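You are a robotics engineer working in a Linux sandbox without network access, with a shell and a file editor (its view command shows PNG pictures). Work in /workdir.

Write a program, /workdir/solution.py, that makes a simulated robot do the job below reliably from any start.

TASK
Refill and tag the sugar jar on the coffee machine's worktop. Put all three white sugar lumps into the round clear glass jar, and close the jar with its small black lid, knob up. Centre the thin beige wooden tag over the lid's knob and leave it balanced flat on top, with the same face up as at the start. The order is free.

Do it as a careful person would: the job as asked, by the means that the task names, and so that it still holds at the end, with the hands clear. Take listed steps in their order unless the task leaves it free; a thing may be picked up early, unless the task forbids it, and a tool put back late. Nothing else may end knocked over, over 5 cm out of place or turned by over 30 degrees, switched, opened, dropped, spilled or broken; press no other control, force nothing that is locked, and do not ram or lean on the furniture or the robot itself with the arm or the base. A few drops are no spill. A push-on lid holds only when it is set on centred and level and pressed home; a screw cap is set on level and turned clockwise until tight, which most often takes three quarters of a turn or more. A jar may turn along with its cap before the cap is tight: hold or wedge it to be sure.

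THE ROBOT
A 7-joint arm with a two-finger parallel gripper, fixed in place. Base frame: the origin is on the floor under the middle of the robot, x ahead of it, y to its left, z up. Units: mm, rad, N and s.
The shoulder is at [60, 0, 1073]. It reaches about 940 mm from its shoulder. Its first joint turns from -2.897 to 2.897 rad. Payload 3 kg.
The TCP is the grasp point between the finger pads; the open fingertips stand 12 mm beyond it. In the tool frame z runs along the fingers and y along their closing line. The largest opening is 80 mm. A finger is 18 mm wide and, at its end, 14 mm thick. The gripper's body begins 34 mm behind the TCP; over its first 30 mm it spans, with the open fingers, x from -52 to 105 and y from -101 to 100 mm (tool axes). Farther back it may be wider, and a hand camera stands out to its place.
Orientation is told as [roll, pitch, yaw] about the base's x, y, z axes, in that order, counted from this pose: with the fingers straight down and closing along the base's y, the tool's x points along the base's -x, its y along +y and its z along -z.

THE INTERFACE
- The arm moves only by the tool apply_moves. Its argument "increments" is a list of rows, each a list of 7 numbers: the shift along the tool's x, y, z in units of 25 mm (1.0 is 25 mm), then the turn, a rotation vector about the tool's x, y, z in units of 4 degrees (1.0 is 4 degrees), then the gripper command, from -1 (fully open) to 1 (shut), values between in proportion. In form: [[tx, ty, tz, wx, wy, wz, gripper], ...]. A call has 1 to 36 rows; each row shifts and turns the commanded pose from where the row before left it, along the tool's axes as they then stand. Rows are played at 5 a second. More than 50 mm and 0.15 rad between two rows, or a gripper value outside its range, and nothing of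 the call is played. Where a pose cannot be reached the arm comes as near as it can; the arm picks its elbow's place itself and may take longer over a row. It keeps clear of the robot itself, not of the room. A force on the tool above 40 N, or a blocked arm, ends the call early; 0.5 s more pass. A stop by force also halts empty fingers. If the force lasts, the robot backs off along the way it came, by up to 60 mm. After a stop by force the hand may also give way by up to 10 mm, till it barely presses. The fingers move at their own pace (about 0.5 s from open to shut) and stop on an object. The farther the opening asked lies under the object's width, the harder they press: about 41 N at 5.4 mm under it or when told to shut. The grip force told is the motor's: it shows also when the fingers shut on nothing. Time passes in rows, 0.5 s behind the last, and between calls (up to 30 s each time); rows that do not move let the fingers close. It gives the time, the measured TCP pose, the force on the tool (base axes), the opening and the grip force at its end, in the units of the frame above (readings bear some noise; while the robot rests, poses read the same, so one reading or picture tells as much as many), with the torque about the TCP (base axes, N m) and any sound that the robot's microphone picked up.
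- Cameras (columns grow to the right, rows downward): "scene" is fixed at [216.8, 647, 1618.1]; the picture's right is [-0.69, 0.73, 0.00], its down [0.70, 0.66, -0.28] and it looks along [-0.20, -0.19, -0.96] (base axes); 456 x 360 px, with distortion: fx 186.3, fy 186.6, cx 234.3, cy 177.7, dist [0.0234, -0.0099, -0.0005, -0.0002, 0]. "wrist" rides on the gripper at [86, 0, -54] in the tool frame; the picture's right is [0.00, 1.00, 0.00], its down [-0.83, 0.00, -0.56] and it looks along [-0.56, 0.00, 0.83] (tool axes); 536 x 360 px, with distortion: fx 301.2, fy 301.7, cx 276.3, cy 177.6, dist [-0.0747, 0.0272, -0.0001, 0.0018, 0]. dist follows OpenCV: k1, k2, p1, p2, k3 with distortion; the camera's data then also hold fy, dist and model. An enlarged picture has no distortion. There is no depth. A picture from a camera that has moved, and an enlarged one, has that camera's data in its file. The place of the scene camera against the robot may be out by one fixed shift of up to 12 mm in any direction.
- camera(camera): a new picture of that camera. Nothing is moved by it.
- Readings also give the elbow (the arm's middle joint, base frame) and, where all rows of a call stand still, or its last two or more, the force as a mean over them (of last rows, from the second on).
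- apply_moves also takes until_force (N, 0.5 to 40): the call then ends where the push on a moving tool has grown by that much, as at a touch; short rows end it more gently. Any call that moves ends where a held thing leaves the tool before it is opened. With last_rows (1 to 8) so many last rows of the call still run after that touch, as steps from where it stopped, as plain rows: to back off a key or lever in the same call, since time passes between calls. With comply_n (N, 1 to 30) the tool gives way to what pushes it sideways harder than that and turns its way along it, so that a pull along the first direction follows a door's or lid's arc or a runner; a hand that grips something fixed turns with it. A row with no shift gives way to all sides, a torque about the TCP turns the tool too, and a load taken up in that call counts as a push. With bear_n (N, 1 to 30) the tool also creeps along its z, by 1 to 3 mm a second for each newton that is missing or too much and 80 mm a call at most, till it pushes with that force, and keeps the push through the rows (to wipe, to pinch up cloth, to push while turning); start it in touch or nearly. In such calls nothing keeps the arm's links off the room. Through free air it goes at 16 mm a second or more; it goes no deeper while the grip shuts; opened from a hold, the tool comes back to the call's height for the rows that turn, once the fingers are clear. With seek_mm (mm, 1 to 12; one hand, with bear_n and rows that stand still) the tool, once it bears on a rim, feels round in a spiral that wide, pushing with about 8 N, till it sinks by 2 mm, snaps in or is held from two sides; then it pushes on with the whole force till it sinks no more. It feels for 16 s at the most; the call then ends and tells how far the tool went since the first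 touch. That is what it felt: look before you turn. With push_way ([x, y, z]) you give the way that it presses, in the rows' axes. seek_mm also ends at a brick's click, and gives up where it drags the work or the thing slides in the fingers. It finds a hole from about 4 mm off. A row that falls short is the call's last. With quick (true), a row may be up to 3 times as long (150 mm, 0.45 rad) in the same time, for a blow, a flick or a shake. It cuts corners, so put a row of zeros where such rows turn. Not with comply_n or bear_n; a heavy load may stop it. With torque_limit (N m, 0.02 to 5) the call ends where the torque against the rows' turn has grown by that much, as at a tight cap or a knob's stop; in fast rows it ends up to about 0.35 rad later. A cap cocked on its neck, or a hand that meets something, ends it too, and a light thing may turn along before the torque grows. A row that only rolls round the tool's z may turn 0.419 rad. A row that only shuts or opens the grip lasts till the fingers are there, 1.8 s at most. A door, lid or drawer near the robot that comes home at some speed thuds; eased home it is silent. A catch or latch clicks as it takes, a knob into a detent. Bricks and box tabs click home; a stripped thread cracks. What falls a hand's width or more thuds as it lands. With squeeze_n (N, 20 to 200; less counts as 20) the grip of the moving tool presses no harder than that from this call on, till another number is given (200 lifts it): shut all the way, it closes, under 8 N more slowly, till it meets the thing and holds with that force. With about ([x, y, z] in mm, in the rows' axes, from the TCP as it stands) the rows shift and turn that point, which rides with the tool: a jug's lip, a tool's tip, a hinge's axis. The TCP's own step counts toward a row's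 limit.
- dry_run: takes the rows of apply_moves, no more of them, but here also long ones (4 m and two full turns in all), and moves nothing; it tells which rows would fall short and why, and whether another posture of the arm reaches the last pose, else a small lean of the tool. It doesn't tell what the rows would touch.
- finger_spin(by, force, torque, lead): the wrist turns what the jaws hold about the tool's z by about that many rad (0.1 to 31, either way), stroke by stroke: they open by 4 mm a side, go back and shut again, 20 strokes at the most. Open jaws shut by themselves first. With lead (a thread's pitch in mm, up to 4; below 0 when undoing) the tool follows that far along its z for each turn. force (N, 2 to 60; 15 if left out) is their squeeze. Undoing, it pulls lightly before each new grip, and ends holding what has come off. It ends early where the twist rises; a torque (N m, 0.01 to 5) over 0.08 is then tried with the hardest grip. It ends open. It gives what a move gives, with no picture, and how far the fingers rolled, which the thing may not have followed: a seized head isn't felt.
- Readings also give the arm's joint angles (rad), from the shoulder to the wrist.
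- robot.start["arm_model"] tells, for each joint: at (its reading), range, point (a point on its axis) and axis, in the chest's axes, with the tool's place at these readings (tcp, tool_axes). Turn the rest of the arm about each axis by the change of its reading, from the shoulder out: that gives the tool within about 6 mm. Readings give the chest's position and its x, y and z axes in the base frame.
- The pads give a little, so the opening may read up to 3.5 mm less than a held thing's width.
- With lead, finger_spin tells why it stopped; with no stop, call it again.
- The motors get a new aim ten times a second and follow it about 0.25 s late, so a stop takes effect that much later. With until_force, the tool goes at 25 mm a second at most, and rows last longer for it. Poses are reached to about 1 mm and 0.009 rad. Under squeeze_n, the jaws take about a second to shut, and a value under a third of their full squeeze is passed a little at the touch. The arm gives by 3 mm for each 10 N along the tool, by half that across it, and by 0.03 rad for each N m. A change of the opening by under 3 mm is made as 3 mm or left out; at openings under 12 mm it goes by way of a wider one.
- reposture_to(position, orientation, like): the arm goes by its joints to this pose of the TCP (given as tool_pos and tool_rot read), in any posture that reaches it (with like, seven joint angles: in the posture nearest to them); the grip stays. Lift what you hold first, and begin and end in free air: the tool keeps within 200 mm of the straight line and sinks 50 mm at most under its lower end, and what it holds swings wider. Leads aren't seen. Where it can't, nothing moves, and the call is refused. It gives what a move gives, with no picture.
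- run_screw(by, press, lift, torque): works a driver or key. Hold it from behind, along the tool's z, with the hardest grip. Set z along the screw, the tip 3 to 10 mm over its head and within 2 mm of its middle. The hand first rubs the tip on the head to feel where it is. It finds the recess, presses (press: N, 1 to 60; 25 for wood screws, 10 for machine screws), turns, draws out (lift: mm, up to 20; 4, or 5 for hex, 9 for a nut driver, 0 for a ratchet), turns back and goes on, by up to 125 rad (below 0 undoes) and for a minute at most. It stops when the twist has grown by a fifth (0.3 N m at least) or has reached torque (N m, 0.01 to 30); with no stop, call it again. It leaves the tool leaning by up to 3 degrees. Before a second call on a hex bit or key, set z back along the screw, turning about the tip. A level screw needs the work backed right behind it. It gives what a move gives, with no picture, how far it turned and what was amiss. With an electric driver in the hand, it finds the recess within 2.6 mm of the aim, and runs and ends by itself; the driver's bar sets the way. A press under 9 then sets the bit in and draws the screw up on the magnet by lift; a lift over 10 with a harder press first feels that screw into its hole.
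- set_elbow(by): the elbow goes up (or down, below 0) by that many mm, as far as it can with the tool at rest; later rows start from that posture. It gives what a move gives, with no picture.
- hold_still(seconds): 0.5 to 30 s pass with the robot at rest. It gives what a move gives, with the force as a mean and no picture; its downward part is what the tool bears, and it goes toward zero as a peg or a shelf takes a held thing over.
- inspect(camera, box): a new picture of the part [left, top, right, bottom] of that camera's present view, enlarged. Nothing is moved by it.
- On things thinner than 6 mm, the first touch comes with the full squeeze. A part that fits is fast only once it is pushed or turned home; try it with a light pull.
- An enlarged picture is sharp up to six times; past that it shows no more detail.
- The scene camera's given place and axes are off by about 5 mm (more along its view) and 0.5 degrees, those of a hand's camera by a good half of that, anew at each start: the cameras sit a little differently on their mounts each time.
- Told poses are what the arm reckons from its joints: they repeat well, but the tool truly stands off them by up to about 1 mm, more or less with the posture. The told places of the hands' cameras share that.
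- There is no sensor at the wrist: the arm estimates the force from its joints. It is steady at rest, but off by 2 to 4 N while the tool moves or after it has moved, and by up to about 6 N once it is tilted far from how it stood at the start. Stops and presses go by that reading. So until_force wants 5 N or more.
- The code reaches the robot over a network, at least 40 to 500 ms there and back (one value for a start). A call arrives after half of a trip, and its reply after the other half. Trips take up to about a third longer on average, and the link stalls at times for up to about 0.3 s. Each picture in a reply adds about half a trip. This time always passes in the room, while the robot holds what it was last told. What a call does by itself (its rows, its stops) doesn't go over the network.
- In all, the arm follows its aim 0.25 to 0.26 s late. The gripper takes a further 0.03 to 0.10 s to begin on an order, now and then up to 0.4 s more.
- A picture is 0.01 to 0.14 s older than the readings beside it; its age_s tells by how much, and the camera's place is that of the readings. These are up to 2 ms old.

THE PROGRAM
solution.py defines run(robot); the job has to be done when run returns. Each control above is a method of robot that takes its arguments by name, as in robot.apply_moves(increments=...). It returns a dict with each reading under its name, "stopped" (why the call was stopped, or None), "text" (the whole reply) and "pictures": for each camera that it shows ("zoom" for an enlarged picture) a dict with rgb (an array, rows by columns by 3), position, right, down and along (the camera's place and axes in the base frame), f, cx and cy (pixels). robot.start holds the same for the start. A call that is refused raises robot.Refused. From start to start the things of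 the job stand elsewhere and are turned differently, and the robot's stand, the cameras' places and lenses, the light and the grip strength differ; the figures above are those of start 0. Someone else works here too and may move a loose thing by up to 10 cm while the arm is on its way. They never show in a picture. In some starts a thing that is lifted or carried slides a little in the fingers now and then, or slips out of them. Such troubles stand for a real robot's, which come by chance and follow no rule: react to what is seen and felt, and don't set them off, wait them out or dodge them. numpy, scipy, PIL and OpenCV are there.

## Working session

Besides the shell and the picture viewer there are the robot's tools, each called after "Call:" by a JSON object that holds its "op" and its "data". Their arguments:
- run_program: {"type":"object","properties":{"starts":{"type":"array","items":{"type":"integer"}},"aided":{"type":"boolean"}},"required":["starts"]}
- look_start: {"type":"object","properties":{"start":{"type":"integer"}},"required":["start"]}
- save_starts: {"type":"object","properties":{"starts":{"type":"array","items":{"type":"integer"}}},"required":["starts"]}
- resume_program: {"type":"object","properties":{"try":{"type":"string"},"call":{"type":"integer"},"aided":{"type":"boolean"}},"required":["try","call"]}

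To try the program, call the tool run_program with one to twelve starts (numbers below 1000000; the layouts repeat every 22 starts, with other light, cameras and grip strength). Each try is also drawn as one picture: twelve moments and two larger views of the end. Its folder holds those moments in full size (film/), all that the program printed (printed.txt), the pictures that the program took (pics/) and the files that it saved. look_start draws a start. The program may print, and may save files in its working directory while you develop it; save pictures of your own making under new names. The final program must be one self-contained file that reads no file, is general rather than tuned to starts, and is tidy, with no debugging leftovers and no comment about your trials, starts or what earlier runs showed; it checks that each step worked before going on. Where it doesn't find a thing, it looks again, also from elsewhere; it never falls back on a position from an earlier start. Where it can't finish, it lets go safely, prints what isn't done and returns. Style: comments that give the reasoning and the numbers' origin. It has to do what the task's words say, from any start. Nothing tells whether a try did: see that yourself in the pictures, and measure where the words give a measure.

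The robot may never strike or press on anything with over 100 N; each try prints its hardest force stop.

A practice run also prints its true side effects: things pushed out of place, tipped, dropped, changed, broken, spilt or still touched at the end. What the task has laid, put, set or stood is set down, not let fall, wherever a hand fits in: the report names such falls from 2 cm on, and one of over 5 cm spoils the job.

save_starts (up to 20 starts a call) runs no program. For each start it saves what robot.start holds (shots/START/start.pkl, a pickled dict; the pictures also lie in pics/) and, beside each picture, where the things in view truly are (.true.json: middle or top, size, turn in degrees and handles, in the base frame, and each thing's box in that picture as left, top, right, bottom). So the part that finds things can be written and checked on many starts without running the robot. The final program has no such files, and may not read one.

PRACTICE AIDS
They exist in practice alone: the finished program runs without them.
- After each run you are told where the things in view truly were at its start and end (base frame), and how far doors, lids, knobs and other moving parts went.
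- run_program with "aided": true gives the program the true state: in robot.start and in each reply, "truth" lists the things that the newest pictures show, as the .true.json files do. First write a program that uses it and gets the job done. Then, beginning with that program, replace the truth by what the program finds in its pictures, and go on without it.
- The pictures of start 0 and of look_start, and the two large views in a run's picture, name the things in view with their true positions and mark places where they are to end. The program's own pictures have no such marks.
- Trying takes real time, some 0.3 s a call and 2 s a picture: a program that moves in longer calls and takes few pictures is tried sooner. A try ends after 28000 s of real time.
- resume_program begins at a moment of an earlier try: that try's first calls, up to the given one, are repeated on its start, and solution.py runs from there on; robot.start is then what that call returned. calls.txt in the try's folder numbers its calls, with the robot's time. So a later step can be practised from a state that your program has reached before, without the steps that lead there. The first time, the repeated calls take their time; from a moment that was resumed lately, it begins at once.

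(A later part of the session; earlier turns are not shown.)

```bash
cd /workdir && cat src/a_head.py src/f_job.py
```

```text
"""Put three sugar lumps into the glass jar, close it, and balance the wooden tag on the knob.

Everything is found with the hand camera. The brewer's drip grille tells where the brewer and the
furniture round it stand; the worktop's speckle calibrates the camera's mount and gives the
worktop's height. Every move is played through on a model of the whole arm before it is made, and
every thing is measured again just before it is taken or put down, since it may have been moved or
may have slid in the fingers. The thin tag is first laid across the coaster's edge, to be taken
there with a deep grip. Where the jar leaves the hand no room at a thing, it is slid aside, and
ends within 5 cm of its place.

Units are mm, rad and N. A pose is [x, y, z, yaw, pitch, roll] in the base frame: yaw turns the
downward tool about the vertical, then pitch and roll lean it about its own y and x.
"""
import collections
import copy
import heapq
import itertools

import cv2
import numpy as np

# The things' measured sizes.
LUMP = np.array([16.0, 16.0, 12.0])
TAG = np.array([85.0, 48.0, 4.0])
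JAR_H = 95.0
JAR_R = 50.0
RIM_R = 33.5            # middle of the bright rim bead ...
RIM_H = 93.2            # ... and its height
LID_R = 36.4
LID_H = 36.0            # from the plug's underside to the knob's top
PLUG_H = 6.0            # the plug sinks into the jar's mouth by its whole height
DISC_H = (5.8, 9.6)     # the lower and upper edge of the lid's disc
KNOB_R = 9.0
COASTER_R = 55.0
COASTER_H = 8.0

SEAT_H = JAR_H - PLUG_H     # where the lid stands on the jar ...
KNOB_H = SEAT_H + LID_H     # ... and the tag on the lid

TIP = 12.0              # the fingertips stand this far beyond the TCP
HOVER = 148.0           # with the TCP this high, the fingertips are above even the closed jar
USUAL_TOP = 915.0       # standard kitchen height: only the first guess for the measurement
UP = np.array([0.0, 0.0, 1.0])


class Trouble(Exception):
    """A step can't be done."""


# ------------------------------------------------------------------------------------- the job

# Places to look over the worktop from: u, v, h, yaw from facing the wall, pitch. The first three
# show all of it; the others look behind things, and vary the posture for the calibration.
LOOKOUTS = [(0, -230, 365, 0, 0), (170, -170, 300, 0.7, 0), (-170, -190, 300, -0.7, 0),
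            (-170, -60, 230, 0, 0.3), (-30, -180, 200, 0, -0.35), (190, -60, 230, 0, 0.3)]
ZERO = np.zeros(6)
# For each kind: the opening to come with, the squeeze, and the widths that tell of a good hold.
GRIPS = {"lump": (30, 20, (9, 22)), "lid": (36, 35, (13, 20)), "tag": (62, 20, (43, 51))}
# For each kind: the height at which it is let go in or on the jar, and the hover above that.
# The fingers widen behind their pads and would meet the rim with the TCP 19 mm below it, so they
# go 12 mm deep with a lump. From higher hovers the wrist would reach the wall cupboard.
SEATS = {"lump": (JAR_H - 12, 65), "lid": (SEAT_H, 40), "tag": (KNOB_H, 27)}
LEANS = (0, -0.15, 0.15, -0.3, 0.3)     # pitches that gain reach, or room beside the brewer
# Shifts that take the hand out from under the brewer's overhang, in the room's axes.
ASIDES = np.array([(0, -70, 0), (70, 0, 0), (-70, 0, 0), (0, -130, 0)])
IN_PLACE = 46       # a jar that has had to give way ends within this of its place
WARY = 260          # a low hand (105 to its side) stays this far from a jar that may move by 100
PERCH = COASTER_R - 8   # a tag whose middle is this far out on the coaster still lies firmly

# A way to work somewhere: how awkward it is, the opening, and its poses from a hover on.
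Way = collections.namedtuple("Way", "cost opening poses")


def way_down(cost, opening, pose, room):
    """The way along the fingers, with a halt 30 mm short of the pose."""
    hover = backed(pose, max(room.top + HOVER - pose[2], 30))
    return Way(cost, opening, [hover, backed(pose, 30), pose])


def entries(poses, room):
    """A way's poses as they are; then, in case the brewer overhangs them, with the hand coming
    down before or beside the halt and sliding in from there, 10 mm lower."""
    yield poses
    if len(poses) == 3:
        hover, halt, last = poses
        for aside in ASIDES @ room.axes.T:
            low = backed(halt, -10)
            yield [shifted(hover, aside), shifted(low, aside), low, last]


def raised(tag, room):
    """Whether the tag lies flat on something that lets the fingers reach past it."""
    return tag.foot[2] > room.top + COASTER_H - 2 and tag.tilt < 0.06


def grasps(thing, room, leans=None):
    """The ways to take the thing squarely, with these leans; without them, in any manner."""
    opening = GRIPS[thing.kind][0]
    period = {"lump": np.pi / 2, "tag": np.pi, "lid": np.pi / 6}[thing.kind]
    turns, skews = np.arange(0, 2 * np.pi - 0.1, period), [0]
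    manners = [(0, opening, 0, 0, 0)]   # cost, opening, roll, and the shifts ahead and aside
    # The heights, above its underside, of the part to take and of the fingertips.
    aim, tips = (LID_H - 10, 20) if thing.kind == "lid" else (thing.size[2] / 2, 3)
    if thing.kind == "tag":     # down to the worktop, also from the coaster
        tips = max(room.top - thing.foot[2], -COASTER_H)
    if leans is None:
        leans = np.linspace(-0.7, 0.7, 15)      # beyond that the hand's body meets the worktop
        if thing.kind == "lump":
            # Up to 0.4 rad askew, the shutting pads turn a thing square to themselves.
            skews = [0, -0.2, 0.2, -0.4, 0.4]
            # With more roll the higher pad would pass over the lump. In a corner the hand may
            # also come wide open and off centre: one finger then rakes the lump in.
            manners += [(0.4, opening, roll, 0, 0) for roll in (-0.1, 0.1)]
            manners += [(1, 80, 0, 0, aside) for aside in (-28, 28)]
        elif thing.kind == "tag":
            skews = [0, -0.2, 0.2, -0.4, 0.4]
            manners = [(abs(ahead) / 50, 72, 0, ahead, 0) for ahead in (0, -28, 28)]
    elif thing.kind == "tag" and raised(thing, room):
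        # Past the coaster's edge. Shifted ahead, the hand keeps the whole tag in its picture.
        manners = [(ahead / 20, 56, 0, ahead, 0) for ahead in (0, 11, 14, 17, 22)]
    ways = []
    for side, skew, pitch, manner in itertools.product(turns, skews, leans, manners):
        cost, opening, roll, ahead, aside = manner
        yaw = (room.facing if thing.kind == "lid" else thing.yaw) + side
        pose = np.r_[thing.foot + turn(UP * yaw) @ [ahead, 0, 0], yaw + skew, pitch, roll]
        axes = axes_of(pose)
        # The part to take comes to lie 4 mm from the pads' ends, or as near that as can be.
        pose = shifted(pose, UP * aim - axes[:, 2] * (TIP - 4) + axes[:, 1] * aside)
        pose[2] = thing.foot[2] + tips - (fingers(opening) @ axes[2]).min()
        cost += abs(pitch) + 1.5 * abs(skew) + 0.1 * abs(wrap(yaw - room.facing))
        ways.append(way_down(cost, opening, pose, room))
    return ways


def pushes(jar, shift, parts):
    """The ways to slide the jar, with or without its lid. The open fingers cradle its wall, so it
    follows even a little askew; their friction keeps it from tipping."""
    ways, opening = [], 75
    touching = np.sqrt(JAR_R ** 2 - (opening / 2) ** 2) + 9     # from the TCP to the jar's middle
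    for askew, side, lean, height in itertools.product((0, -0.3, 0.3), (0, np.pi), LEANS, (68, 78)):
        bearing = np.arctan2(shift[1], shift[0]) + askew
        ahead = turn(UP * bearing)[:, 0]
        touch = np.r_[jar.foot - ahead * touching + UP * height, bearing + side, lean, 0]
        if min(part.distance(HAND @ axes_of(touch).T + touch[:3]).min() for part in parts) > 4:
            start = shifted(touch, -ahead * 11)
            ways.append(Way(abs(askew) + abs(lean) + height / 50, opening,
                            [shifted(start, UP * (HOVER - height)), start, touch,
                             shifted(touch, shift)]))
    return ways


def pose_over(place, yaw, held):
    """The pose at which a held thing (given for the ZERO pose) stands level on the place."""
    x, y, z = FINGERS_DOWN @ held.axes[:, 2]
    pose = np.array([0, 0, 0, yaw, np.arctan2(x, np.hypot(y, z)), np.arctan(y / z)])
    return shifted(pose, place - held.carried(ZERO, pose).foot)


class Job:
    TRIES = 12

    def __init__(self, robot):
        self.robot = robot
        self.arm = Arm(robot)
        self.chain = Chain(robot.start)
        self.mount = None
        self.room = None
        self.things = []        # what stands about, as last seen
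        self.held = None        # what is in the fingers, as it would lie with the hand at ZERO
        self.goal = ZERO        # where the latest way ends ...
        self.spoilt = []        # ... and where those ended that led to a setback
        self.alarms = []        # where the jar was unexpectedly seen
        self.home = None        # where the jar stood at first ...
        self.astray = 0.0       # ... and how far from there the hand has left it
        self.filled = self.perchings = 0
        self.closed = self.tagged = False

    # ---- what is known

    def all(self, kind):
        return [thing for thing in self.things if thing.kind == kind]

    def the(self, kind):
        if not self.all(kind):
            raise Trouble(f"the {kind} isn't to be seen")
        return self.all(kind)[0]

    def others(self, *things):
        return [other for other in self.things if other not in things]

    def on_jar(self, thing):
        return thing.foot[2] > self.room.top + JAR_H / 2

    def jar_things(self):
        """The jar, and the lid if that is on it."""
        return [self.the("jar")] + [lid for lid in self.all("lid") if self.on_jar(lid)]

    def from_home(self, jar):
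        return np.linalg.norm(jar.foot - self.home)

    # ---- looking

    def look(self, box=None):
        self.arm.rest()
        reply = (self.robot.camera(camera="wrist") if box is None
                 else self.robot.inspect(camera="wrist", box=box))
        picture, = reply["pictures"].values()
        return View(picture, self.arm.pose, self.arm.opening, self.mount)

    def first_views(self):
        """The start's picture; then, for as long as asked, pictures all round."""
        arm = self.arm
        yield View(self.robot.start["pictures"]["wrist"], arm.pose, arm.opening, self.mount)
        # Nothing is known of the room yet. So the hand draws back toward the shoulder, stays
        # high, and turns about the wrist, 200 mm above it.
        shoulder = self.chain.points[0]
        x, y, _ = arm.pose[:3] - shoulder
        bearing, reach = np.arctan2(y, x), np.hypot(x, y)
        wrist = arm.pose[:3] + UP * 200 - np.array([x, y, 0]) * np.clip(1 - 400 / reach, 0, 0.15)
        for pitch, turns in ((-0.3, (0, 0.8, 1.6, -0.8, -1.6)), (0.1, (-1.2, -0.4, 0.4, 1.2))):
            for yaw in bearing + np.array(turns):
                pose = backed(np.r_[wrist, yaw, pitch, 0], -200)
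                pose[3] += 2 * np.pi * np.round((arm.pose[3] - yaw) / (2 * np.pi))
                if (self.chain.follow(arm.joints, steps(arm.pose, pose, 30, 0.2))
                        and arm.can_sweep([pose])):
                    arm.sweep([pose])
                    yield self.look()
                    yield self.look([134, 70, 402, 250])    # far off, the bars blur unless enlarged

    def find_room(self):
        for view in self.first_views():
            frame = Room(np.r_[view.pose[:2], USUAL_TOP], 0)
            self.room, score = find_grille([view], frame, 760, np.arange(0, np.pi, 0.06), 2)
            # Other things match by up to 0.35.
            if score > 0.45:
                break
        else:
            raise Trouble("the coffee machine isn't to be seen")
        views = self.look_over()
        self.room, _ = find_grille(views, self.room, 110, np.arange(-0.07, 0.07, 0.01), 1)
        self.take_stock(views)
        views += self.look_round(LOOKOUTS[3:])
        self.mount, self.room.origin[2] = calibrate(views, self.room)
        self.room, _ = find_grille(views, self.room, 90, np.arange(-0.03, 0.03, 0.003), 0.5)
        self.take_stock(views)

    def look_round(self, lookouts):
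        """The views from those of the lookouts that the arm can reach."""
        views = []
        for u, v, h, yaw, pitch in lookouts:
            pose = np.r_[self.room.at(u, v, h), self.room.facing + yaw, pitch, 0]
            route = self.planner(self.things).route(self.arm.joints, self.arm.pose, pose)
            if route and self.arm.can_sweep(route[0]):
                self.arm.sweep(route[0])
                views.append(self.look())
        return views

    def look_over(self):
        views = self.look_round(LOOKOUTS[:3])
        if not views:
            raise Trouble("there is no way to look over the worktop")
        return views

    def find_jar(self, views):
        """The open jar; or, if it was last seen closed, the jar and its lid; or nothing."""
        if any(map(self.on_jar, self.all("lid"))):
            return self.find_closed_jar(views)
        return find("jar", views, self.room, [])[:1]

    def find_closed_jar(self, views):
        for lid in find_lid(views, self.room, SEAT_H):
            lid = fit(lid, views, self.room, [])    # the glass has to show round it
            if lid and lid.score > SURE["lid"]:
                return [Thing("jar", lid.foot - UP * SEAT_H), lid]
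        return []

    def take_stock(self, views):
        room = self.room
        jars = find("jar", views, room, [])[:1]
        self.closed = self.closed and not jars      # a lid that sits right hides the rim
        coasters = find("coaster", views, room, jars)[:1]
        lids, beside_jar = [], [view.past(*jars) for view in views]
        for lid in [] if self.closed else find_lid(beside_jar, room, COASTER_H / 2):
            bare = any(lid.apart(coaster) > COASTER_R for coaster in coasters)
            lids = find_lid(beside_jar, room, 0 if bare else COASTER_H, lid)
        things = (jars + lids if jars and lids else self.find_closed_jar(views) or jars + lids)
        tags = find_tag(views, room, things, coasters)
        if not things and any(map(self.on_jar, self.all("lid"))):
            # The tag may hide the lid. The jar is measured anew before anything is put on it.
            things = self.jar_things()
        things += coasters + tags
        lumps = [lump for lump in find("lump", views, room, things)
                 if all(thing.distance(lump.foot + UP * 6) > 3 for thing in things)]
        # From afar a lump's turn is up to 0.15 rad off, so a close measurement is kept.
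        known = [lump for lump in self.all("lump") if lump.close]
        self.things = things + [next((old for old in known if old.apart(lump) < 3), lump)
                                for lump in lumps]
        if self.home is None and self.mount is not None and self.all("jar"):
            self.home = self.the("jar").foot

    def survey(self):
< truncated lines 302-597 >
...f.mind_jar(self.look())
        arm.go(start)
        for pose in (touch, end):
            arm.feel(pose, 15, 3)
        arm.grip(80)        # else the jar may stay wedged and come back with the fingers
        self.things = self.others(*parts) + [part.changed(shift) for part in parts]
        self.astray = self.from_home(self.the("jar"))
        for change in (start - touch, hover - start):
            arm.go(arm.pose + change)
        self.survey()
        self.astray = self.from_home(self.the("jar"))

    def take(self, thing, plan, stay_low=False):
        """Goes to the thing, measuring it twice on the way, and lifts it."""
        arm = self.arm
        _, squeeze, (narrowest, widest) = GRIPS[thing.kind]
        way = self.approach(plan)
        *entry, halt, grasp = way.poses
        halt = halt - grasp
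        for corners in (entry[1:], []):
            view = self.look()
            if not self.on_jar(thing):
                self.mind_jar(view)
            old, thing = thing, self.confirm(thing, view)
            spin = 0 if thing.kind == "lid" else wrap(thing.yaw - old.yaw)
            # Where the hand has no room to follow a lump's turn, the pads make up for 0.2 rad.
            spins = [spin, spin - np.clip(spin, -0.2, 0.2)] if thing.kind == "lump" else [spin]
            ends = [grasp + np.r_[thing.foot - old.foot, spin, 0, 0] for spin in spins]
            *corners, grasp = self.first_clear([[*corners, end + halt, end] for end in ends],
                                               [thing])
            for pose in corners:
                arm.go(pose)
        if thing.kind == "tag":
            # Each mm of hold on its edge counts, so the fingertips find the worktop by touch.
            arm.go(shifted(grasp, UP * 9))
            arm.touch(shifted(grasp, -UP * 4))
            if arm.pose[2] > grasp[2] + 3:
                raise Trouble("the fingers didn't come down beside the tag")
        elif arm.feel(grasp) and arm.pose[2] > grasp[2] + 2:
            raise Trouble(f"the fingers met something on the way to the {thing.kind}")
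        held = thing.carried(arm.pose, ZERO)
        held.foot[1] = 0        # the fingers centre it as they shut
        arm.grip(0, squeeze_n=squeeze)
        if not narrowest < arm.opening < widest:
            arm.grip(way.opening)
            raise Trouble(f"the fingers didn't get the {thing.kind}")
        self.held, self.things = held, self.others(thing)
        way_back = [arm.pose + halt, *map(arm.near, entry[::-1])]
        arm.sweep(way_back[:-1] if stay_low else way_back, 15)
        self.check_hold()

    def lay(self, pose, opening, beyond=10):
        """Lowers the load to where it bears, at most this far beyond the pose, and lets go."""
        arm = self.arm
        arm.touch(backed(pose, -beyond))
        if arm.pose[2] > pose[2] + 15:
            raise Trouble(f"the {self.held.kind} met something on its way down")
        self.things.append(self.held.carried(ZERO, pose))
        arm.grip(opening)
        self.held = None

    def put_down(self):
        """Sets the load on the worktop; there it comes to lie flat again."""
        arm = self.arm
        way = self.approach(self.plan_put_down())
        *entry, last = way.poses
        self.mind_jar(self.look())
        for pose in entry[1:]:
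            arm.go(pose)
        self.lay(last, way.opening)
        arm.sweep([arm.near(pose) for pose in entry[::-1]], 10)

    def perch(self, tag):
        """On the worktop the pads get hold of only 2 mm of the tag's edge, so the least slide
        would drop it, perhaps onto the jar and over. It is therefore first laid across the
        coaster's edge, where the fingers can reach past it. Returns whether that was done."""
        arm = self.arm
        if raised(tag, self.room) or not self.all("coaster") or self.perchings == self.TRIES:
            return False
        bearing = np.arctan2(*(tag.foot - self.the("coaster").foot)[1::-1])
        ways = [way._replace(cost=way.cost + 0.2 * abs(wrap(way.poses[-1][3] - bearing)))
                for way in grasps(tag, self.room, LEANS)]
        plan = self.plan(ways, self.things, [tag])
        if not plan:
            return False
        self.perchings += 1
        self.take(tag, plan, stay_low=True)
        self.approach(self.plan_perch(bearing))
        view = self.look()
        self.check_hold()
        self.measure_held(view)
        coaster = self.confirm(self.the("coaster"), self.past_load(view))
        place = coaster.foot + turn(UP * arm.pose[3]) @ [PERCH, 0, COASTER_H]
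        pose = pose_over(place, arm.pose[3], self.held)
        arm.go(shifted(pose, UP * 12))
        # The fingertips are level with the tag's underside, and shouldn't press on the coaster.
        self.lay(pose, GRIPS["tag"][0], -1.5)
        self.withdraw()
        return True

    def fetch(self, kind):
        """Takes the thing of this kind that is nearest to the jar; or, if the hand finds no room
        there, the next one. If it finds room at none, the thing or the jar has to give way."""
        for _ in range(6):
            self.raise_elbow()
            self.the(kind)
            # Someone may have moved the jar to where the hand doesn't fit in above it.
            if (self.from_home(self.the("jar")) > 20 and not self.jar_takes(kind, self.things)
                    and self.return_jar()):
                continue
            things = sorted(self.all(kind), key=self.the("jar").apart)
            if kind == "tag" and self.perch(things[0]):
                continue
            for thing in things:
                plan = self.plan_grasp(thing, self.things)
                if plan:
                    low = kind != "lump" and thing.apart(self.the("jar")) > WARY + 50
                    self.take(thing, plan, stay_low=low)
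                    if low:
                        self.carry_low()
                    return
            plan = kind != "lump" and self.plan(grasps(thing, self.room), self.things, [thing])
            if plan:
                self.take(thing, plan)
                self.put_down()
                self.survey()
            else:
                self.slide_jar(self.plan_push(things[0]))
        raise Trouble(f"the hand finds no room at the {kind}")

    def carry_low(self):
        """From a high fall the lid may land on its knob, and the tag on its other face, which no
        picture would tell. So they are turned and carried low, as far as the jar allows."""
        arm, room, here = self.arm, self.room, self.arm.pose
        plan, planner = self.plan_seat(self.held, self.things), self.planner(self.things)
        if plan is None:
            return
        hover, (u, _, h) = plan[0][-1], room.local(here[:3])
        nearest = room.local(self.the("jar").foot)[0] + WARY
        for v in (-95, -115):
            front = np.r_[room.at(u, v, h), here[3:]]
            stop = np.r_[room.at(nearest, v, h), hover[3], here[4:]]
            for corners in ([stop], [front, stop], [np.r_[front[:3], stop[3:]], stop]):
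                joints = planner.clear(arm.joints, path([here, *corners], 20, 0.15), planner.ROOMY)
                if joints is not None and planner.route(joints, stop, hover):
                    arm.sweep(corners, 15)
                    return

    def holding(self):
        return self.held is not None and self.arm.opening > GRIPS[self.held.kind][2][0]

    def check_hold(self):
        if not self.holding():
            raise Trouble(f"the {self.held.kind} has slipped out of the fingers")

    def bring(self):
        """Carries the load to its hover over the jar, wherever that is now, and measures both."""
        self.the("jar")
        for _ in range(4):
            self.approach(self.plan_seat(self.held, self.things))
            view = self.look()
            self.check_hold()
            if self.held.kind != "lump":
                self.measure_held(view)
            if self.measure_jar(self.peek() if self.hides_jar(view) else view):
                return
            self.spoilt.append(self.goal)
            self.seek_jar()
        raise Trouble("the jar doesn't stay in its place")

    def set_on_jar(self, force):
        """Centres the load over the jar and lowers it until it bears.
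        Returns by how much it then stands too high."""
        arm, height = self.arm, SEATS[self.held.kind][0]
        self.bring()
        for _ in range(3):
            seat = pose_over(self.the("jar").foot + UP * height, arm.pose[3], self.held)
            above, _ = self.first_clear([[shifted(seat, UP * 15), seat]], self.jar_things())
            arm.go(above)
            view = self.look()
            self.check_hold()
            self.measure_held(view)
            if self.held.kind == "tag" and not self.hides_jar(view):
                self.check_jar(view)
            load = self.held.carried(ZERO, arm.pose)
            if load.apart(self.the("jar")) < 1.2 and load.tilt < 0.04:
                break
        else:
            raise Trouble(f"the {load.kind} doesn't keep still in the fingers")
        seat = pose_over(self.the("jar").foot + UP * height, arm.pose[3], self.held)
        if not arm.touch(shifted(seat, -UP * 10), force):
            raise Trouble(f"the {load.kind} met nothing to stand on")
        return arm.pose[2] - seat[2]

    def let_go(self, by):
        rise = SEATS[self.held.kind][1]
        self.arm.grip(self.arm.opening + by)
        self.held = None
        self.arm.sweep([shifted(self.arm.pose, UP * 10)], 4)
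        self.arm.sweep([shifted(self.arm.pose, UP * (rise - 10))], 15)

    def step_back(self):
        """Between the tag and the wall cupboard there may be less room than a route asks for.
        So the hand leaves by whichever way to the air before the brewer is the roomiest."""
        arm, planner, here = self.arm, self.planner(self.things), self.arm.pose
        ways = [way for way in planner.ways_out(here)
                if way and self.room.local(way[-1][:3])[1] < -150]
        gaps = [planner.least_gap(arm.joints, path([here, *way], 15, 0.1)) for way in ways]
        if ways and max(gaps) > planner.TIGHT:
            arm.sweep(ways[np.argmax(gaps)], 15)

    # ---- the three steps

    def add_lump(self):
        arm = self.arm
        self.fetch("lump")
        self.bring()
        inside = np.r_[self.the("jar").foot + UP * SEATS["lump"][0], arm.pose[3:]]
        arm.go(shifted(inside, UP * 35))
        self.check_jar(self.look())
        inside[:2] = self.the("jar").foot[:2]
        if arm.feel(inside, 7, 3) and arm.pose[2] > inside[2] + 6:
            raise Trouble("the fingers met the jar's rim")
        self.check_hold()
        self.let_go(5)
        self.filled += 1

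    def fill_jar(self):
        while self.all("lump"):
            self.add_lump()
            if not self.all("lump"):
                self.survey()   # none may be left on the worktop

    def put_jar_back(self):
        if self.astray > IN_PLACE:
            self.raise_elbow()
            self.return_jar()
        if self.astray > IN_PLACE:
            raise Trouble("the jar didn't go back to its place")

    def close_jar(self):
        self.fetch("lid")
        # On the rim instead of in the mouth, the plug would stand 6 mm high.
        if self.set_on_jar(10) > 3.5:
            raise Trouble("the lid doesn't sink into the jar")
        rim = self.the("jar")
        self.things.append(Thing("lid", rim.foot + UP * SEAT_H))
        self.let_go(14)
        # The plug has 3.5 mm of play in the mouth.
        if not self.measure_jar(self.look()) or self.the("lid").apart(rim) > 4:
            raise Trouble("the lid doesn't sit in the jar's mouth")
        self.closed = True

    def place_tag(self):
        if not self.closed:
            self.close_jar()
        self.fetch("tag")
        if self.set_on_jar(6) > 4:
            raise Trouble("the tag doesn't lie on the knob")
        tag = Thing("tag", self.the("jar").foot + UP * KNOB_H,
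                    turn(UP * self.held.carried(ZERO, self.arm.pose).yaw))
        self.things.append(tag)
        self.let_go(14)
        view = self.look()
        self.step_back()
        tag = self.confirm(tag, view)
        if tag.score < SURE["tag"] or tag.apart(self.the("lid")) > 3:
            raise Trouble("the tag doesn't lie flat and centred")
        for view in self.look_round(LOOKOUTS[:1]):
            self.confirm(tag, view)
        self.tagged = True

    # ---- setbacks

    def withdraw(self):
        """Back along the fingers till their tips are above the jar. From under the brewer's
        overhang the hand first slides out, as it came in."""
        arm, planner, here = self.arm, self.planner(self.things), self.arm.pose
        height = here[2] - self.room.top
        if height > HOVER - 3:
            return
        high = backed(here, (HOVER - height) / -axes_of(here)[2, 2])
        choices = [[high]] + [[low, shifted(low, aside), shifted(high, aside)]
                              for low in (backed(here, 20), here)
                              for aside in ASIDES @ self.room.axes.T]
        gaps = [planner.least_gap(arm.joints, path([here, *way], 15, 1)) for way in choices]
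        for pose in choices[np.argmax(np.minimum(gaps, planner.TIGHT))]:
            before = arm.pose
            if arm.feel(pose, 15, 5):
                arm.sweep([before], 5)
                raise Trouble("the hand met something on its way out")

    def clear_hand(self):
        self.arm.rest()
        if not self.holding():
            self.held = None
        self.withdraw()
        if self.held:
            self.put_down()

    def persist(self, step):
        """Does the step. After a setback, it begins anew with an empty hand and a new look."""
        for attempt in range(self.TRIES):
            try:
                if attempt:
                    self.clear_hand()
                    self.survey()
                return step()
            except Trouble as trouble:
                print(f"Setback: {trouble}.")
                if self.holding() or not self.held:     # a slip is no fault of the way
                    self.spoilt.append(self.goal)
        self.clear_hand()
        self.survey()

    def work(self):
        self.find_room()
        for step in (self.fill_jar, self.put_jar_back, self.close_jar):
            self.persist(step)
        if self.closed:
            self.persist(self.place_tag)

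    def undone(self):
        return [words for words, done in (
            (f"only {self.filled} of the lumps are known to be in the jar", self.filled >= 3),
            ("the jar isn't back in its place", self.astray <= IN_PLACE),
            ("the jar isn't closed", self.closed),
            ("the tag isn't on the knob", self.tagged)) if not done]


def run(robot):
    job = Job(robot)
    try:
        job.work()
    except Trouble as trouble:
        print(f"Stopped: {trouble}.")
    for words in job.undone():
        print(f"Not done: {words}.")
```

```bash
cd /workdir && sed -n 250,552p src/f_job.py
```

```text
            self.home = self.the("jar").foot

    def survey(self):
        """Looks everything over anew; if the count is wrong, from more places."""
        views = self.look_over()
        self.take_stock(views)
        if (not all(self.all(kind) for kind in ("jar", "lid", "tag"))
                or len(self.all("lump")) != max(3 - self.filled, 0)):
            behind = [(u, v + 70, HOVER, yaw, 0) for yaw in (-1.4, 1.4)
                      for u, v, _ in (self.room.local(jar.foot) for jar in self.all("jar"))]
            self.take_stock(views + self.look_round(LOOKOUTS[3:] + behind))

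    def confirm(self, thing, view):
        """Measures the thing again where it was last seen."""
        beside = [other for other in self.things if other.apart(thing) > 20]
        if thing.kind == "lid" and not self.on_jar(thing):
            level = thing.foot[2] - self.room.top
            found, = find_lid([view.past(self.the("jar"))], self.room, level, thing) or [None]
        else:
            found = fit(thing, [view], self.room, beside)
        if found is None or found.score < 0.8 * SURE[thing.kind]:
            seen = view.sees(thing.placed(outline(thing, view)[0]), self.room, beside)
            if seen.mean() < 0.7 or thing.kind == "lump" and in_glare(thing, view):
                return thing
            thing.close = False
            raise Trouble(f"the {thing.kind} is no longer where it was")
        found.close = True
        self.things = self.others(thing) + [found]
        return found

    def mind_jar(self, view):
        """The jar is the one loose thing that is tall enough to be in the hand's way. Seen aslant,
        other rings in the glass may pass for its rim, so the same alarm is raised only once."""
        old, found = self.jar_things(), self.find_jar([self.past_load(view)])
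        if (found and 8 < found[0].apart(old[0]) < 130
                and all(found[0].apart(alarm) > 8 for alarm in self.alarms)):
            self.alarms.append(found[0])
            self.things = self.others(*old) + found
            raise Trouble("the jar is no longer where it was")

    def past_load(self, view):
        return view.past(self.held.carried(ZERO, view.pose)) if self.held else view

    def hides_jar(self, view):
        """Whether the load leaves less than a quarter of the rim or lid in view."""
        top = self.jar_things()[-1]
        return self.past_load(view).sees(top.placed(outline(top, view)[0]), self.room,
                                         []).mean() < 0.25

    def peek(self):
        """A view of the jar past the load: from a little ahead, aside or above."""
        pose = self.arm.pose
        choices = [[shifted(pose, turn(UP * pose[3]) @ shift)]
                   for shift in ((30, 0, 5), (0, 40, 5), (0, -40, 5), (0, 0, 45))]
        self.arm.go(*self.first_clear(choices, []))
        return self.look()

    def measure_jar(self, view):
        """Measures the jar by its rim, or by its lid. Returns whether it stood where expected."""
        old = self.jar_things()
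        found = fit(old[-1], [self.past_load(view)], self.room, [])
        if found is None or found.score < 0.8 * SURE[found.kind]:
            return False
        self.things = self.others(*old) + [found]
        if found.kind == "lid":
            self.things.append(Thing("jar", found.foot - UP * SEAT_H))
        return True

    def check_jar(self, view):
        if not self.measure_jar(view):
            raise Trouble("the jar is no longer where it was")

    def seek_jar(self):
        """Looks for the jar from higher up, with the load kept over the worktop."""
        old = self.jar_things()
        u, v, _ = self.room.local(old[0].foot)
        for lookout in ((u, min(v + 30, -40), 260, 0, 0.1), (u, -150, 260, 0, 0),
                        (u / 2, -120, 300, -u / 400, 0)):
            for view in self.look_round([lookout]):
                found = self.find_jar([self.past_load(view)])
                if found:
                    self.things = self.others(*old) + found
                    return
        raise Trouble("the jar isn't to be seen")

    def measure_held(self, view):
        """Where the load lies in the fingers now: it may have slid, or swung about the pads."""
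        guess = self.held.carried(ZERO, view.pose)
        found = match_held(guess, view)
        if guess.kind == "lid":
            # The match is good to 2 mm and 4 degrees: within that, the grasp tells it better.
            if (np.linalg.norm(found.foot - guess.foot) < 2.5
                    and found.axes[:, 2] @ guess.axes[:, 2] > np.cos(0.1)):
                return
        elif found.score < 0.42:    # a tag that is there scores over 0.5
            raise Trouble("the tag isn't to be seen in the fingers")
        self.held = found.carried(view.pose, ZERO)

    # ---- planning

    def planner(self, things, opening=None):
        load = np.zeros((0, 3)) if self.held else None      # a lump lies within the fingers
        if self.held and self.held.kind != "lump":
            x, y, _ = self.held.corners().max(0)
            load = self.held.placed(box_skin((-x, x), (-y, y), (0, 4), 12)) @ FINGERS_DOWN
        return Planner(self.chain, self.room, things, opening or self.arm.opening, load)

    def reaches(self, planner, pose):
        return any(planner.arm_gap(arrival, pose) > planner.TIGHT - 1
                   for _, arrival in planner.arrivals(self.arm.joints, self.arm.pose, pose))

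    def fits(self, way, aims):
        """Whether hand and arm find room at the way's end."""
        planner, last = self.planner(self.others(*aims), way.opening), way.poses[-1]
        return planner.hand_gap(last) >= planner.TIGHT and self.reaches(planner, last)

    def doubt(self, way):
        """How often a like way has led to a setback: glare or a tight spot would do so again."""
        return sum(np.linalg.norm(change[:3]) < 30 and abs(wrap(change[3])) < 0.5
                   for change in (way.poses[-1] - pose for pose in self.spoilt))

    def plan(self, ways, things, aims, height=HOVER):
        """Finds the best way that the arm can reach and follow, touching none of the things but
        the aims. Returns the route to its hover, at least this high, and the way; or None."""
        joints, here = self.arm.joints, self.arm.pose
        beside = [thing for thing in things if thing not in aims]
        planners = {opening: self.planner(beside, opening) for opening in {w.opening for w in ways}}
        queue = sorted((way.cost + self.doubt(way), number, False)
                       for number, way in enumerate(ways))
        while queue:
            cost, number, weighed = heapq.heappop(queue)
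            way = ways[number]
            close, last = planners[way.opening], way.poses[-1]
            if not weighed:
                # Each mm of gap that is missing to 16 mm counts like 2 degrees of lean.
                gap = close.hand_gap(last)
                if gap >= close.TIGHT:
                    heapq.heappush(queue, (cost + 0.035 * max(16 - gap, 0), number, True))
            elif self.reaches(close, last):
                for poses in entries(way.poses, self.room):
                    line = np.vstack([poses[0], path(poses, 15, 1)])
                    if all(close.hand_gap(pose) >= close.TIGHT for pose in line[::-1]):
                        far = self.planner(things, way.opening)
                        route = far.route(joints, here, poses[0], height)
                        if route and close.clear(route[1], line) is not None:
                            return route[0], way._replace(poses=poses)
        return None

    def approach(self, plan):
        """Goes to the plan's hover, and returns its way."""
        if plan is None:
            raise Trouble("the hand finds no room")
        route, way = plan
        self.goal = way.poses[-1]
        if not self.held:
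            self.arm.grip(way.opening)
        self.arm.sweep(route, 15 if self.held else 30)      # slowly, so that no load is flung
        return way

    def first_clear(self, choices, aims):
        """The first of these lists of poses that the arm can follow from here. Having been
        corrected after a closer look, they may use up half of the least gap."""
        arm, planner = self.arm, self.planner(self.others(*aims))
        for corners in choices:
            poses = path([arm.pose, *map(arm.near, corners)], 15, 0.1)
            if planner.clear(arm.joints, poses, planner.TIGHT / 2) is not None:
                return corners
        raise Trouble("the hand's way is no longer clear")

    def plan_seat(self, load, things):
        """The plan for putting this load (given for the ZERO pose) into or onto the jar."""
        room, (height, hover), opening = self.room, SEATS[load.kind], GRIPS[load.kind][0]
        jar, = [thing for thing in things if thing.kind == "jar"]
        place = jar.foot + UP * height
        ways = []
        for yaw in room.facing + np.arange(-8, 8) * np.pi / 8:
            # Edges show best with the dark worktop, not the floor, behind jar and load.
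            behind = room.inset(place + turn(UP * yaw)[:, 0] * 150)
            cost = 0.1 * abs(yaw - room.facing) - min(behind, 60) / 600
            # With a lump it is the hand that has to be centred, and it may lean as it likes.
            poses = ([np.r_[place, yaw, lean, 0] for lean in LEANS] if load.kind == "lump"
                     else [pose_over(place, yaw, load)])
            ways += [Way(cost + abs(pose[4]), opening, [shifted(pose, UP * hover), pose])
                     for pose in poses]
        return self.plan(ways, things, [jar, *filter(self.on_jar, things)])

    def settable(self, thing, way, things):
        """Whether the thing, taken this way, can be set on the jar. The arm will stand
        differently by then, so it has to do a little lower and higher too."""
        return all(self.plan_seat(thing.carried(shifted(way.poses[-1], UP * mm), ZERO), things)
                   for mm in (-2, 4))

    def plan_grasp(self, thing, things):
        if thing.kind == "lump":
            return self.plan(grasps(thing, self.room), things, [thing])
        for lean in LEANS:
            plan = self.plan(grasps(thing, self.room, [lean]), things, [thing])
            if plan and self.settable(thing, plan[1], things):
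                return plan
        return None

    def plan_put_down(self):
        """The plan for setting the load down in the open, so that it is easy to take again."""
        room, ways = self.room, []
        for u, v in itertools.product(range(-200, 300, 50), (-120, -70)):
            place = room.at(u, v, 0)
            gap = min([thing.distance(place) for thing in self.things if thing.kind != "jar"]
                      + [jar.distance(place) - 70 for jar in self.all("jar")]
                      + [room.distance(place)])
            if gap > 55:
                for yaw in room.facing + np.arange(-4, 4) * np.pi / 4:
                    cost = abs(u) / 300 + abs(yaw - room.facing) / 3 - min(gap, 100) / 100
                    ways.append(way_down(cost, self.arm.opening + 14,
                                         pose_over(place, yaw, self.held), room))
        return self.plan(ways, self.things, [])

    def plan_perch(self, bearing):
        """The plan for laying the tag across the coaster's edge, near this bearing from its middle.
        It comes in lengthwise and low: should it slip, it can't land on its other face."""
        coaster, ways = self.the("coaster"), []
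        for yaw in bearing + np.arange(-6, 7) * 0.3:
            outward = turn(UP * yaw)[:, 0]
            pose = pose_over(coaster.foot + outward * PERCH + UP * COASTER_H, yaw, self.held)
            outside = shifted(pose, outward * 55 + UP * 22)
            if self.room.inset(outside[:3]) > 60:
                ways.append(Way(abs(yaw - bearing), GRIPS["tag"][0], [outside, pose]))
        return self.plan(ways, self.things, [coaster], 0)

    # ---- taking and carrying

    def raise_elbow(self):
        """Move by move the elbow drifts aside, till the shoulder is at its limits. So it is set
        upright again now and then, in the free air before the worktop."""
        arm = self.arm
        if abs(arm.joints[2]) > 0.6 and self.look_round([(0, -260, 300, 0, 0)]):
            x, y, _ = arm.pose[:3] - self.chain.points[0]
            arm.reposture([np.arctan2(y, x), arm.joints[1], 0, arm.joints[3], 0, *arm.joints[5:]])

    def slidable(self, parts, shift, beside):
        """Whether the jar's way is free, and the hand can push it along there."""
        length = np.linalg.norm(shift)
        wall = np.vstack([parts[0].placed(circle(JAR_R + 5, 2)) + shift * mm / length
                          for mm in np.arange(length, min(20, length / 2), -25)])
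        gaps = [self.room.inset(wall), self.room.distance(wall)]
        return (np.min(gaps + [other.distance(wall) for other in beside]) > 0
                and self.plan(pushes(parts[0], shift, parts), beside + parts, parts) is not None)

    def jar_takes(self, kind, things):
        """Whether the hand finds room over the jar with this kind. The tag needs the most."""
        if kind == "lump":
            return self.plan_seat(Thing(kind, np.zeros(3)), things) is not None
        tag = Thing("tag", self.room.origin)
        return any(self.settable(tag, grasps(tag, self.room, [lean])[0], things) for lean in LEANS)

    def plan_return(self, parts, beside):
        """The shift that takes the jar to its place, or else to 25 mm from there; or None."""
        for shift in self.home - parts[0].foot + np.vstack([np.zeros(3), circle(25, 0, 8)]):
            if (np.linalg.norm(shift) > 10 and self.slidable(parts, shift, beside)
                    and self.jar_takes("tag", beside + [part.changed(shift) for part in parts])):
                return shift
        return None

    def plan_push(self, thing):
        """A short shift of the jar after which the hand fits in at the thing."""
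        parts = self.jar_things()
        jar, beside = parts[0], self.others(*parts)
        taking = [way for way in grasps(thing, self.room) if self.fits(way, [thing, *parts])]
        away = np.arctan2(*(jar.foot - thing.foot)[1::-1])
        bearings = away + np.array(sorted(np.arange(-7, 8) * np.pi / 12, key=abs))
        shifts = [turn(UP * bearing)[:, 0] * mm for mm in (25, 44, 65) for bearing in bearings]
        if self.from_home(jar) > 20:
            shifts.insert(0, self.home - jar.foot)
        for shift in sorted(shifts, key=lambda s: self.from_home(jar.changed(s)) > IN_PLACE):
            moved = [part.changed(shift) for part in parts]
            if (not self.slidable(parts, shift, beside)
                    or not self.plan(taking, beside + moved, [thing])):
                continue
            if self.from_home(moved[0]) <= IN_PLACE:
                if self.jar_takes("tag", beside + moved):
                    return shift
            # It may leave its place only for a lump: it can go back before it is closed.
            elif (thing.kind == "lump" and self.jar_takes("lump", beside + moved)
                  and self.plan_return(moved, self.others(thing, *parts)) is not None):
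                return shift
        raise Trouble(f"the hand finds no room at the {thing.kind}")

    def return_jar(self):
        """Slides the jar back to its place. Returns whether there was a way to."""
        parts = self.jar_things()
        shift = self.plan_return(parts, self.others(*parts))
        if shift is not None:
            self.slide_jar(shift)
        return shift is not None

    def slide_jar(self, shift):
        arm, parts = self.arm, self.jar_things()
        plan = self.plan(pushes(parts[0], shift, parts), self.things, parts)
        hover, start, touch, end = self.approach(plan).poses
        self.mind_jar(self.look())
        arm.go(start)
        for pose in (touch, end):
            arm.feel(pose, 15, 3)
        arm.grip(80)        # else the jar may stay wedged and come back with the fingers
```

```bash
cd /workdir && cat src/c_plan.py src/d_arm.py
```

```text
# ---------------------------------------------------------------------------- the arm's model

# The hand's outline in the tool frame, measured in pictures of it.
HAND = np.vstack([
    box_skin((-21, 21), (-101, 100), (-34, -56), 14),       # body, thinner toward the fingers
    box_skin((-28, 28), (-101, 100), (-70, -112), 22),
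    box_skin((-52, -30), (-16, 16), (-43, -82), 14),        # block on the side
    box_skin((72, 106), (-15, 15), (-46, -84), 19),         # camera ...
    np.linspace([35, 0, -96], [70, 0, -78], 3),             # ... and its stalk
    box_skin((-37, 37), (-91, -45), (-116, -156), 25),      # guiding grip on the wrist
    box_skin((-6, 6), (50, 106), (-90, -131), 28)])         # cable
# One finger, with y counted from its pad: 15 mm thick at the pad, 26 mm from 23 mm farther back.
FINGER = np.vstack([box_skin((-9, 9), (0, 15), (TIP, -6), 6),
                    box_skin((-10, 10), (14, 21), (-14, -15), 7),
                    box_skin((-10, 10), (14, 26), (-23, -34), 12)])


def fingers(opening):
    one = FINGER + [0, opening / 2, 0]
    return np.vstack([one, one * [1, -1, 1]])


class Chain:
    """The arm's joints. The arm follows a line with the least joint motion, and so does this."""

    def __init__(self, start):
        model, chest = start["arm_model"], np.array(start["chest position"])
        self.home = np.array(model["at"])
        self.limits = np.array(model["range"])
        self.points = np.array(model["point"]) + chest
        self.lines = np.array(model["axis"])
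        self.tcp = np.array(model["tcp"]) + chest
        self.tool_axes = np.array(model["tool_axes"]).T

    def frames(self, joints):
        """The TCP, the tool's axes, and each joint's place and axis."""
        rotation, shift, points, lines = np.eye(3), np.zeros(3), [], []
        for point, line, angle in zip(self.points, self.lines, joints - self.home):
            points.append(rotation @ point + shift)
            lines.append(rotation @ line)
            step = turn(lines[-1] * angle)
            rotation, shift = step @ rotation, step @ (shift - points[-1]) + points[-1]
        return (rotation @ self.tcp + shift, rotation @ self.tool_axes,
                np.array(points), np.array(lines))

    def spare(self, joints):
        """The least angle left to a limit. Under 0.5 rad the elbow is all but stretched."""
        return min(*(joints - self.limits[:, 0]), *(self.limits[:, 1] - joints), joints[3] - 0.5)

    def follow(self, joints, poses):
        """The joint angles at each pose in turn, or None if they come within 0.1 rad of a limit.
        To get away from where it is already that tight, the arm may use up the rest."""
        track, spare = [], self.spare(joints)
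        least = min(np.clip(spare - 0.1, 0, 0.1), spare - 0.01)
        for pose in poses:
            axes = axes_of(pose)
            for _ in range(6):
                tcp, now, points, lines = self.frames(joints)
                miss = np.r_[(pose[:3] - tcp) / 1000, turn_vector(axes @ now.T)]
                if np.linalg.norm(miss) < 0.002:
                    break
                slope = np.vstack([np.cross(lines, tcp - points).T / 1000, lines.T])
                damped = slope @ slope.T + 1e-4 * np.eye(6)
                joints = joints + slope.T @ np.linalg.solve(damped, miss)
            else:
                return None
            if self.spare(joints) < least:
                return None
            track.append(joints)
        return track

    def balls(self, joints, pose):
        """Spheres that cover wrist and forearm (fitted to pictures): middles and radii."""
        tcp, axes, points, lines = self.frames(joints)
        wrist, forearm, across, back = points[5], lines[4], lines[5], -axes[:, 2]
        balls = [(tcp + back * d, 47) for d in (150, 178, 207, 245)]
        balls += [((tcp + back * 207 + wrist) / 2, 52), (points[3], 80)]
        balls += [(wrist - forearm * d + across * s, r) for d, s, r in (
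            (0, -12, 54), (0, 35, 54), (0, 80, 57), (60, 85, 48), (120, 75, 45), (170, 40, 56),
            (220, 0, 64), (280, 0, 64))]
        return (np.array([b for b, _ in balls]) + pose[:3] - tcp, np.array([r for _, r in balls]))


class Planner:
    """Plays moves through on the model and tells how near they come to anything."""

    TIGHT = 6.0     # the least gap at a grasp: the error of the room's place and of the model
    ROOMY = 20.0    # kept free on the way, where start and goal allow it
    BRINK = 90.0    # what falls more than the tag's length from the worktop's edge stays on it

    def __init__(self, chain, room, things, opening, load=None):
        self.chain, self.room, self.things = chain, room, things
        self.laden = load is not None
        self.outline = np.vstack([HAND, fingers(opening)] + ([load] if self.laden else []))

    def hand_gap(self, pose):
        points = self.outline @ axes_of(pose).T + pose[:3]
        gaps = self.room.distance(points, within=30.0)
        # The camera measures close by where the fingers go and where loose things stand,
        # so 4 mm less will do for those.
        gaps[len(HAND):] += 4
        for thing in self.things:
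            if thing.distance(points.mean(0)) < 200:
                gaps = np.minimum(gaps, thing.distance(points) + 4)
        return min(gaps.min(), points[:len(HAND), 2].min() - self.room.top)

    def arm_gap(self, joints, pose):
        middles, radii = self.chain.balls(joints, pose)
        gaps = [self.room.distance(middles, within=110.0), middles[:, 2] - self.room.top]
        gaps += [thing.distance(middles) for thing in self.things]
        # The links' places are known less well than the hand's.
        return (np.min(gaps, axis=0) - radii).min() - 2

    def least_gap(self, joints, poses):
        track = self.chain.follow(joints, poses)
        if track is None:
            return -np.inf
        return min(min(self.hand_gap(p), self.arm_gap(q, p)) for q, p in zip(track, poses))

    def clear(self, joints, poses, wanted=TIGHT):
        """The last joint angles, if the arm follows the poses with the wanted gaps; else None."""
        wanted = np.broadcast_to(wanted, len(poses))
        if any(self.hand_gap(p) < w for p, w in zip(poses[::-1], wanted[::-1])):
            return None
        track = self.chain.follow(joints, poses)
        if track is None or any(self.arm_gap(q, p) < w for q, p, w in zip(track, poses, wanted)):
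            return None
        return track[-1]

    def arrivals(self, joints, start, goal):
        """The goal, with its yaw counted on from the start's each way that the wrist can turn,
        and about the joint angles with which the arm would get there."""
        # The last joint takes up the change of yaw, less the arm's swing about the shoulder.
        x0, y0, _ = start[:3] - self.chain.points[0]
        x1, y1, _ = goal[:3] - self.chain.points[0]
        swing = wrap(np.arctan2(y1, x1) - np.arctan2(y0, x0))
        low, high = self.chain.limits[6]
        short = wrap(goal[3] - start[3])
        for spin in (short, short - np.copysign(2 * np.pi, short)):
            if low - 0.5 < joints[6] + swing - spin < high + 0.5:
                end = np.r_[goal[:3], start[3] + spin, goal[4:]]
                via = np.r_[self.room.at(0, -180, 200), start[3] + spin / 2, 0, 0]
                track = (self.chain.follow(joints, steps(start, end, 60, 0.4))
                         or self.chain.follow(joints, path([start, via, end], 60, 0.4)))
                if track:
                    yield end, track[-1]

    def ways_out(self, pose):
        """Ways from the pose: back along the fingers, then upright to the air before the brewer."""
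        ways = [[]]
        height = self.room.local(pose[:3])[2]
        for rise in {max(h - height, 0) for h in (HOVER, 200)}:
            lifted = [backed(pose, rise / -axes_of(pose)[2, 2])] if rise > 2 else []
            ways += [lifted] if lifted else []
            last = ([pose] + lifted)[-1]
            u, v, h = self.room.local(last[:3])
            ways += [lifted + [np.r_[self.room.at(u, front, h), pose[3], 0, 0]]
                     for front in (-70, -100, -130, -180) if v > front + 10]
        return ways

    def routes(self, start, end):
        """The corners of the routes to try, the best first."""
        def cost(corners):
            # A corner takes as long as 40 mm do.
            length = sum(np.linalg.norm(np.diff(corners[:, :3], axis=0), axis=1) + 40)
            if not self.laden:
                return length
            # A load may slip out, so it is worth a detour to carry it well over the worktop.
            insets = self.room.inset(path(corners, 20, 0.15)[:, :3])
            return length + 2 * (self.BRINK - insets).clip(0).sum()

        outs = self.ways_out(start)
        if self.laden:      # having turned first, the hand may pass nearer to the brewer
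            outs += [[*out, np.r_[[start, *out][-1][:3], end[3], 0, 0]] for out in outs]
        return sorted((np.array([start, *out, *back[::-1], end])
                       for out in outs for back in self.ways_out(end)), key=cost)

    def route(self, joints, start, goal, height=HOVER):
        """The best clear route, as (corners, joint angles at the goal), or None."""
        gap_start = min(self.hand_gap(start), self.arm_gap(joints, start))
        for end, arrival in self.arrivals(joints, start, goal):
            gap_end = min(self.hand_gap(end), self.arm_gap(arrival, end))
            if gap_end < self.TIGHT - 2:
                continue
            for corners in self.routes(start, end):
                poses = path(corners, 20, 0.15)
                gone, left = poses[:, :3] - start[:3], poses[:, :3] - end[:3]
                # Away from either end the fingertips stay above the jar, wherever it may be now.
                lowest = np.minimum(start[2] + np.hypot(gone[:, 0], gone[:, 1]) * 0.9,
                                    end[2] + np.hypot(left[:, 0], left[:, 1]) * 0.9)
                if (poses[:, 2] + 3 < lowest.clip(max=self.room.top + height)).any():
                    continue
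                # Near either end the gap need only grow from what it is there.
                wanted = np.minimum(gap_start - 2 + np.linalg.norm(gone, axis=1) / 25,
                                    gap_end - 2 + np.linalg.norm(left, axis=1) / 25)
                last = self.clear(joints, poses, wanted.clip(max=self.ROOMY))
                if last is not None:
                    return corners[1:], last
        return None


# ------------------------------------------------------------------------------ moving the arm

class Arm:
    """The robot's controls, in terms of poses and openings."""

    def __init__(self, robot):
        self.robot = robot
        self.reading = robot.start
        self.asked = self.opening

    @property
    def pose(self):
        return pose_of(self.reading)

    @property
    def joints(self):
        return np.array(self.reading["joint angles"])

    @property
    def opening(self):
        return self.reading["gripper_width"]

    def rows(self, poses):
        rows = []
        for old, new in zip([self.pose, *poses], poses):
            axes = axes_of(old)
            rows.append(np.r_[(new - old)[:3] @ axes / 25,
                              np.degrees(turn_vector(axes.T @ axes_of(new))) / 4,
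                              np.clip(1 - self.asked / 40, -1, 1)].tolist())
        return rows

    def can_sweep(self, corners):
        """The robot's own body, such as its post, isn't in the model: the controller knows it."""
        rows = self.rows(path([self.pose, *corners], 120, 0.5))[:36]
        return "would fall short" not in self.robot.dry_run(increments=rows)["text"]

    def play(self, poses, **limits):
        """One row for each pose. Returns whether a force ended the move."""
        rows = self.rows(poses)
        for first in range(0, len(rows), 36):
            self.reading = self.robot.apply_moves(increments=rows[first:first + 36], **limits)
            stopped = self.reading["stopped"]
            if stopped and "as much as was asked" in stopped:
                return True
            if stopped:
                raise Trouble(f"the arm {stopped}")
        return False

    def near(self, pose):
        """The pose with its yaw counted the short way from the present one."""
        yaw = self.pose[3]
        return np.r_[pose[:3], yaw + wrap(pose[3] - yaw), pose[4:]]

    def sweep(self, corners, mm=30):
        """Through free air. The arm lags by over a row, so it waits two rows at each corner."""
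        poses = []
        for old, new in zip([self.pose, *corners], corners):
            poses += [*steps(old, new, mm, 0.11), new, new]
        self.play(poses)
        if np.linalg.norm((self.pose - corners[-1])[:3]) > 12:
            raise Trouble("the arm fell short of its goal")

    def go(self, pose):
        """A careful straight move that ends at rest, within a fraction of a millimetre."""
        for _ in range(2):
            if self.feel(pose, 12, 5):
                raise Trouble("the hand met something on its way")
            self.rest()
            miss = np.abs(self.near(pose) - self.pose)
            if miss[:3].max() < 0.4 and miss[3:].max() < 0.004:
                break

    def feel(self, pose, force=7, mm=2):
        """A slow straight move that ends at a touch. The force reading is up to 4 N off."""
        return self.play(list(steps(self.pose, self.near(pose), mm, 0.02)), until_force=force)

    def touch(self, pose, force=7):
        """The same for a touch that is meant: at 5 mm a second, since the contacts are stiff."""
        return self.feel(pose, force, 1)

    def grip(self, opening, **limits):
        self.asked = opening
        self.play([self.pose] * (7 if opening == 0 else 4), **limits)

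    def reposture(self, like):
        """The same pose, with the joints as near as can be to these angles."""
        try:
            self.reading = self.robot.reposture_to(
                position=self.reading["tool_pos"], orientation=self.reading["tool_rot"],
                like=[float(angle) for angle in like])
        except self.robot.Refused:
            print("The arm keeps its posture.")

    def rest(self):
        self.reading = self.robot.hold_still(seconds=0.5)
```

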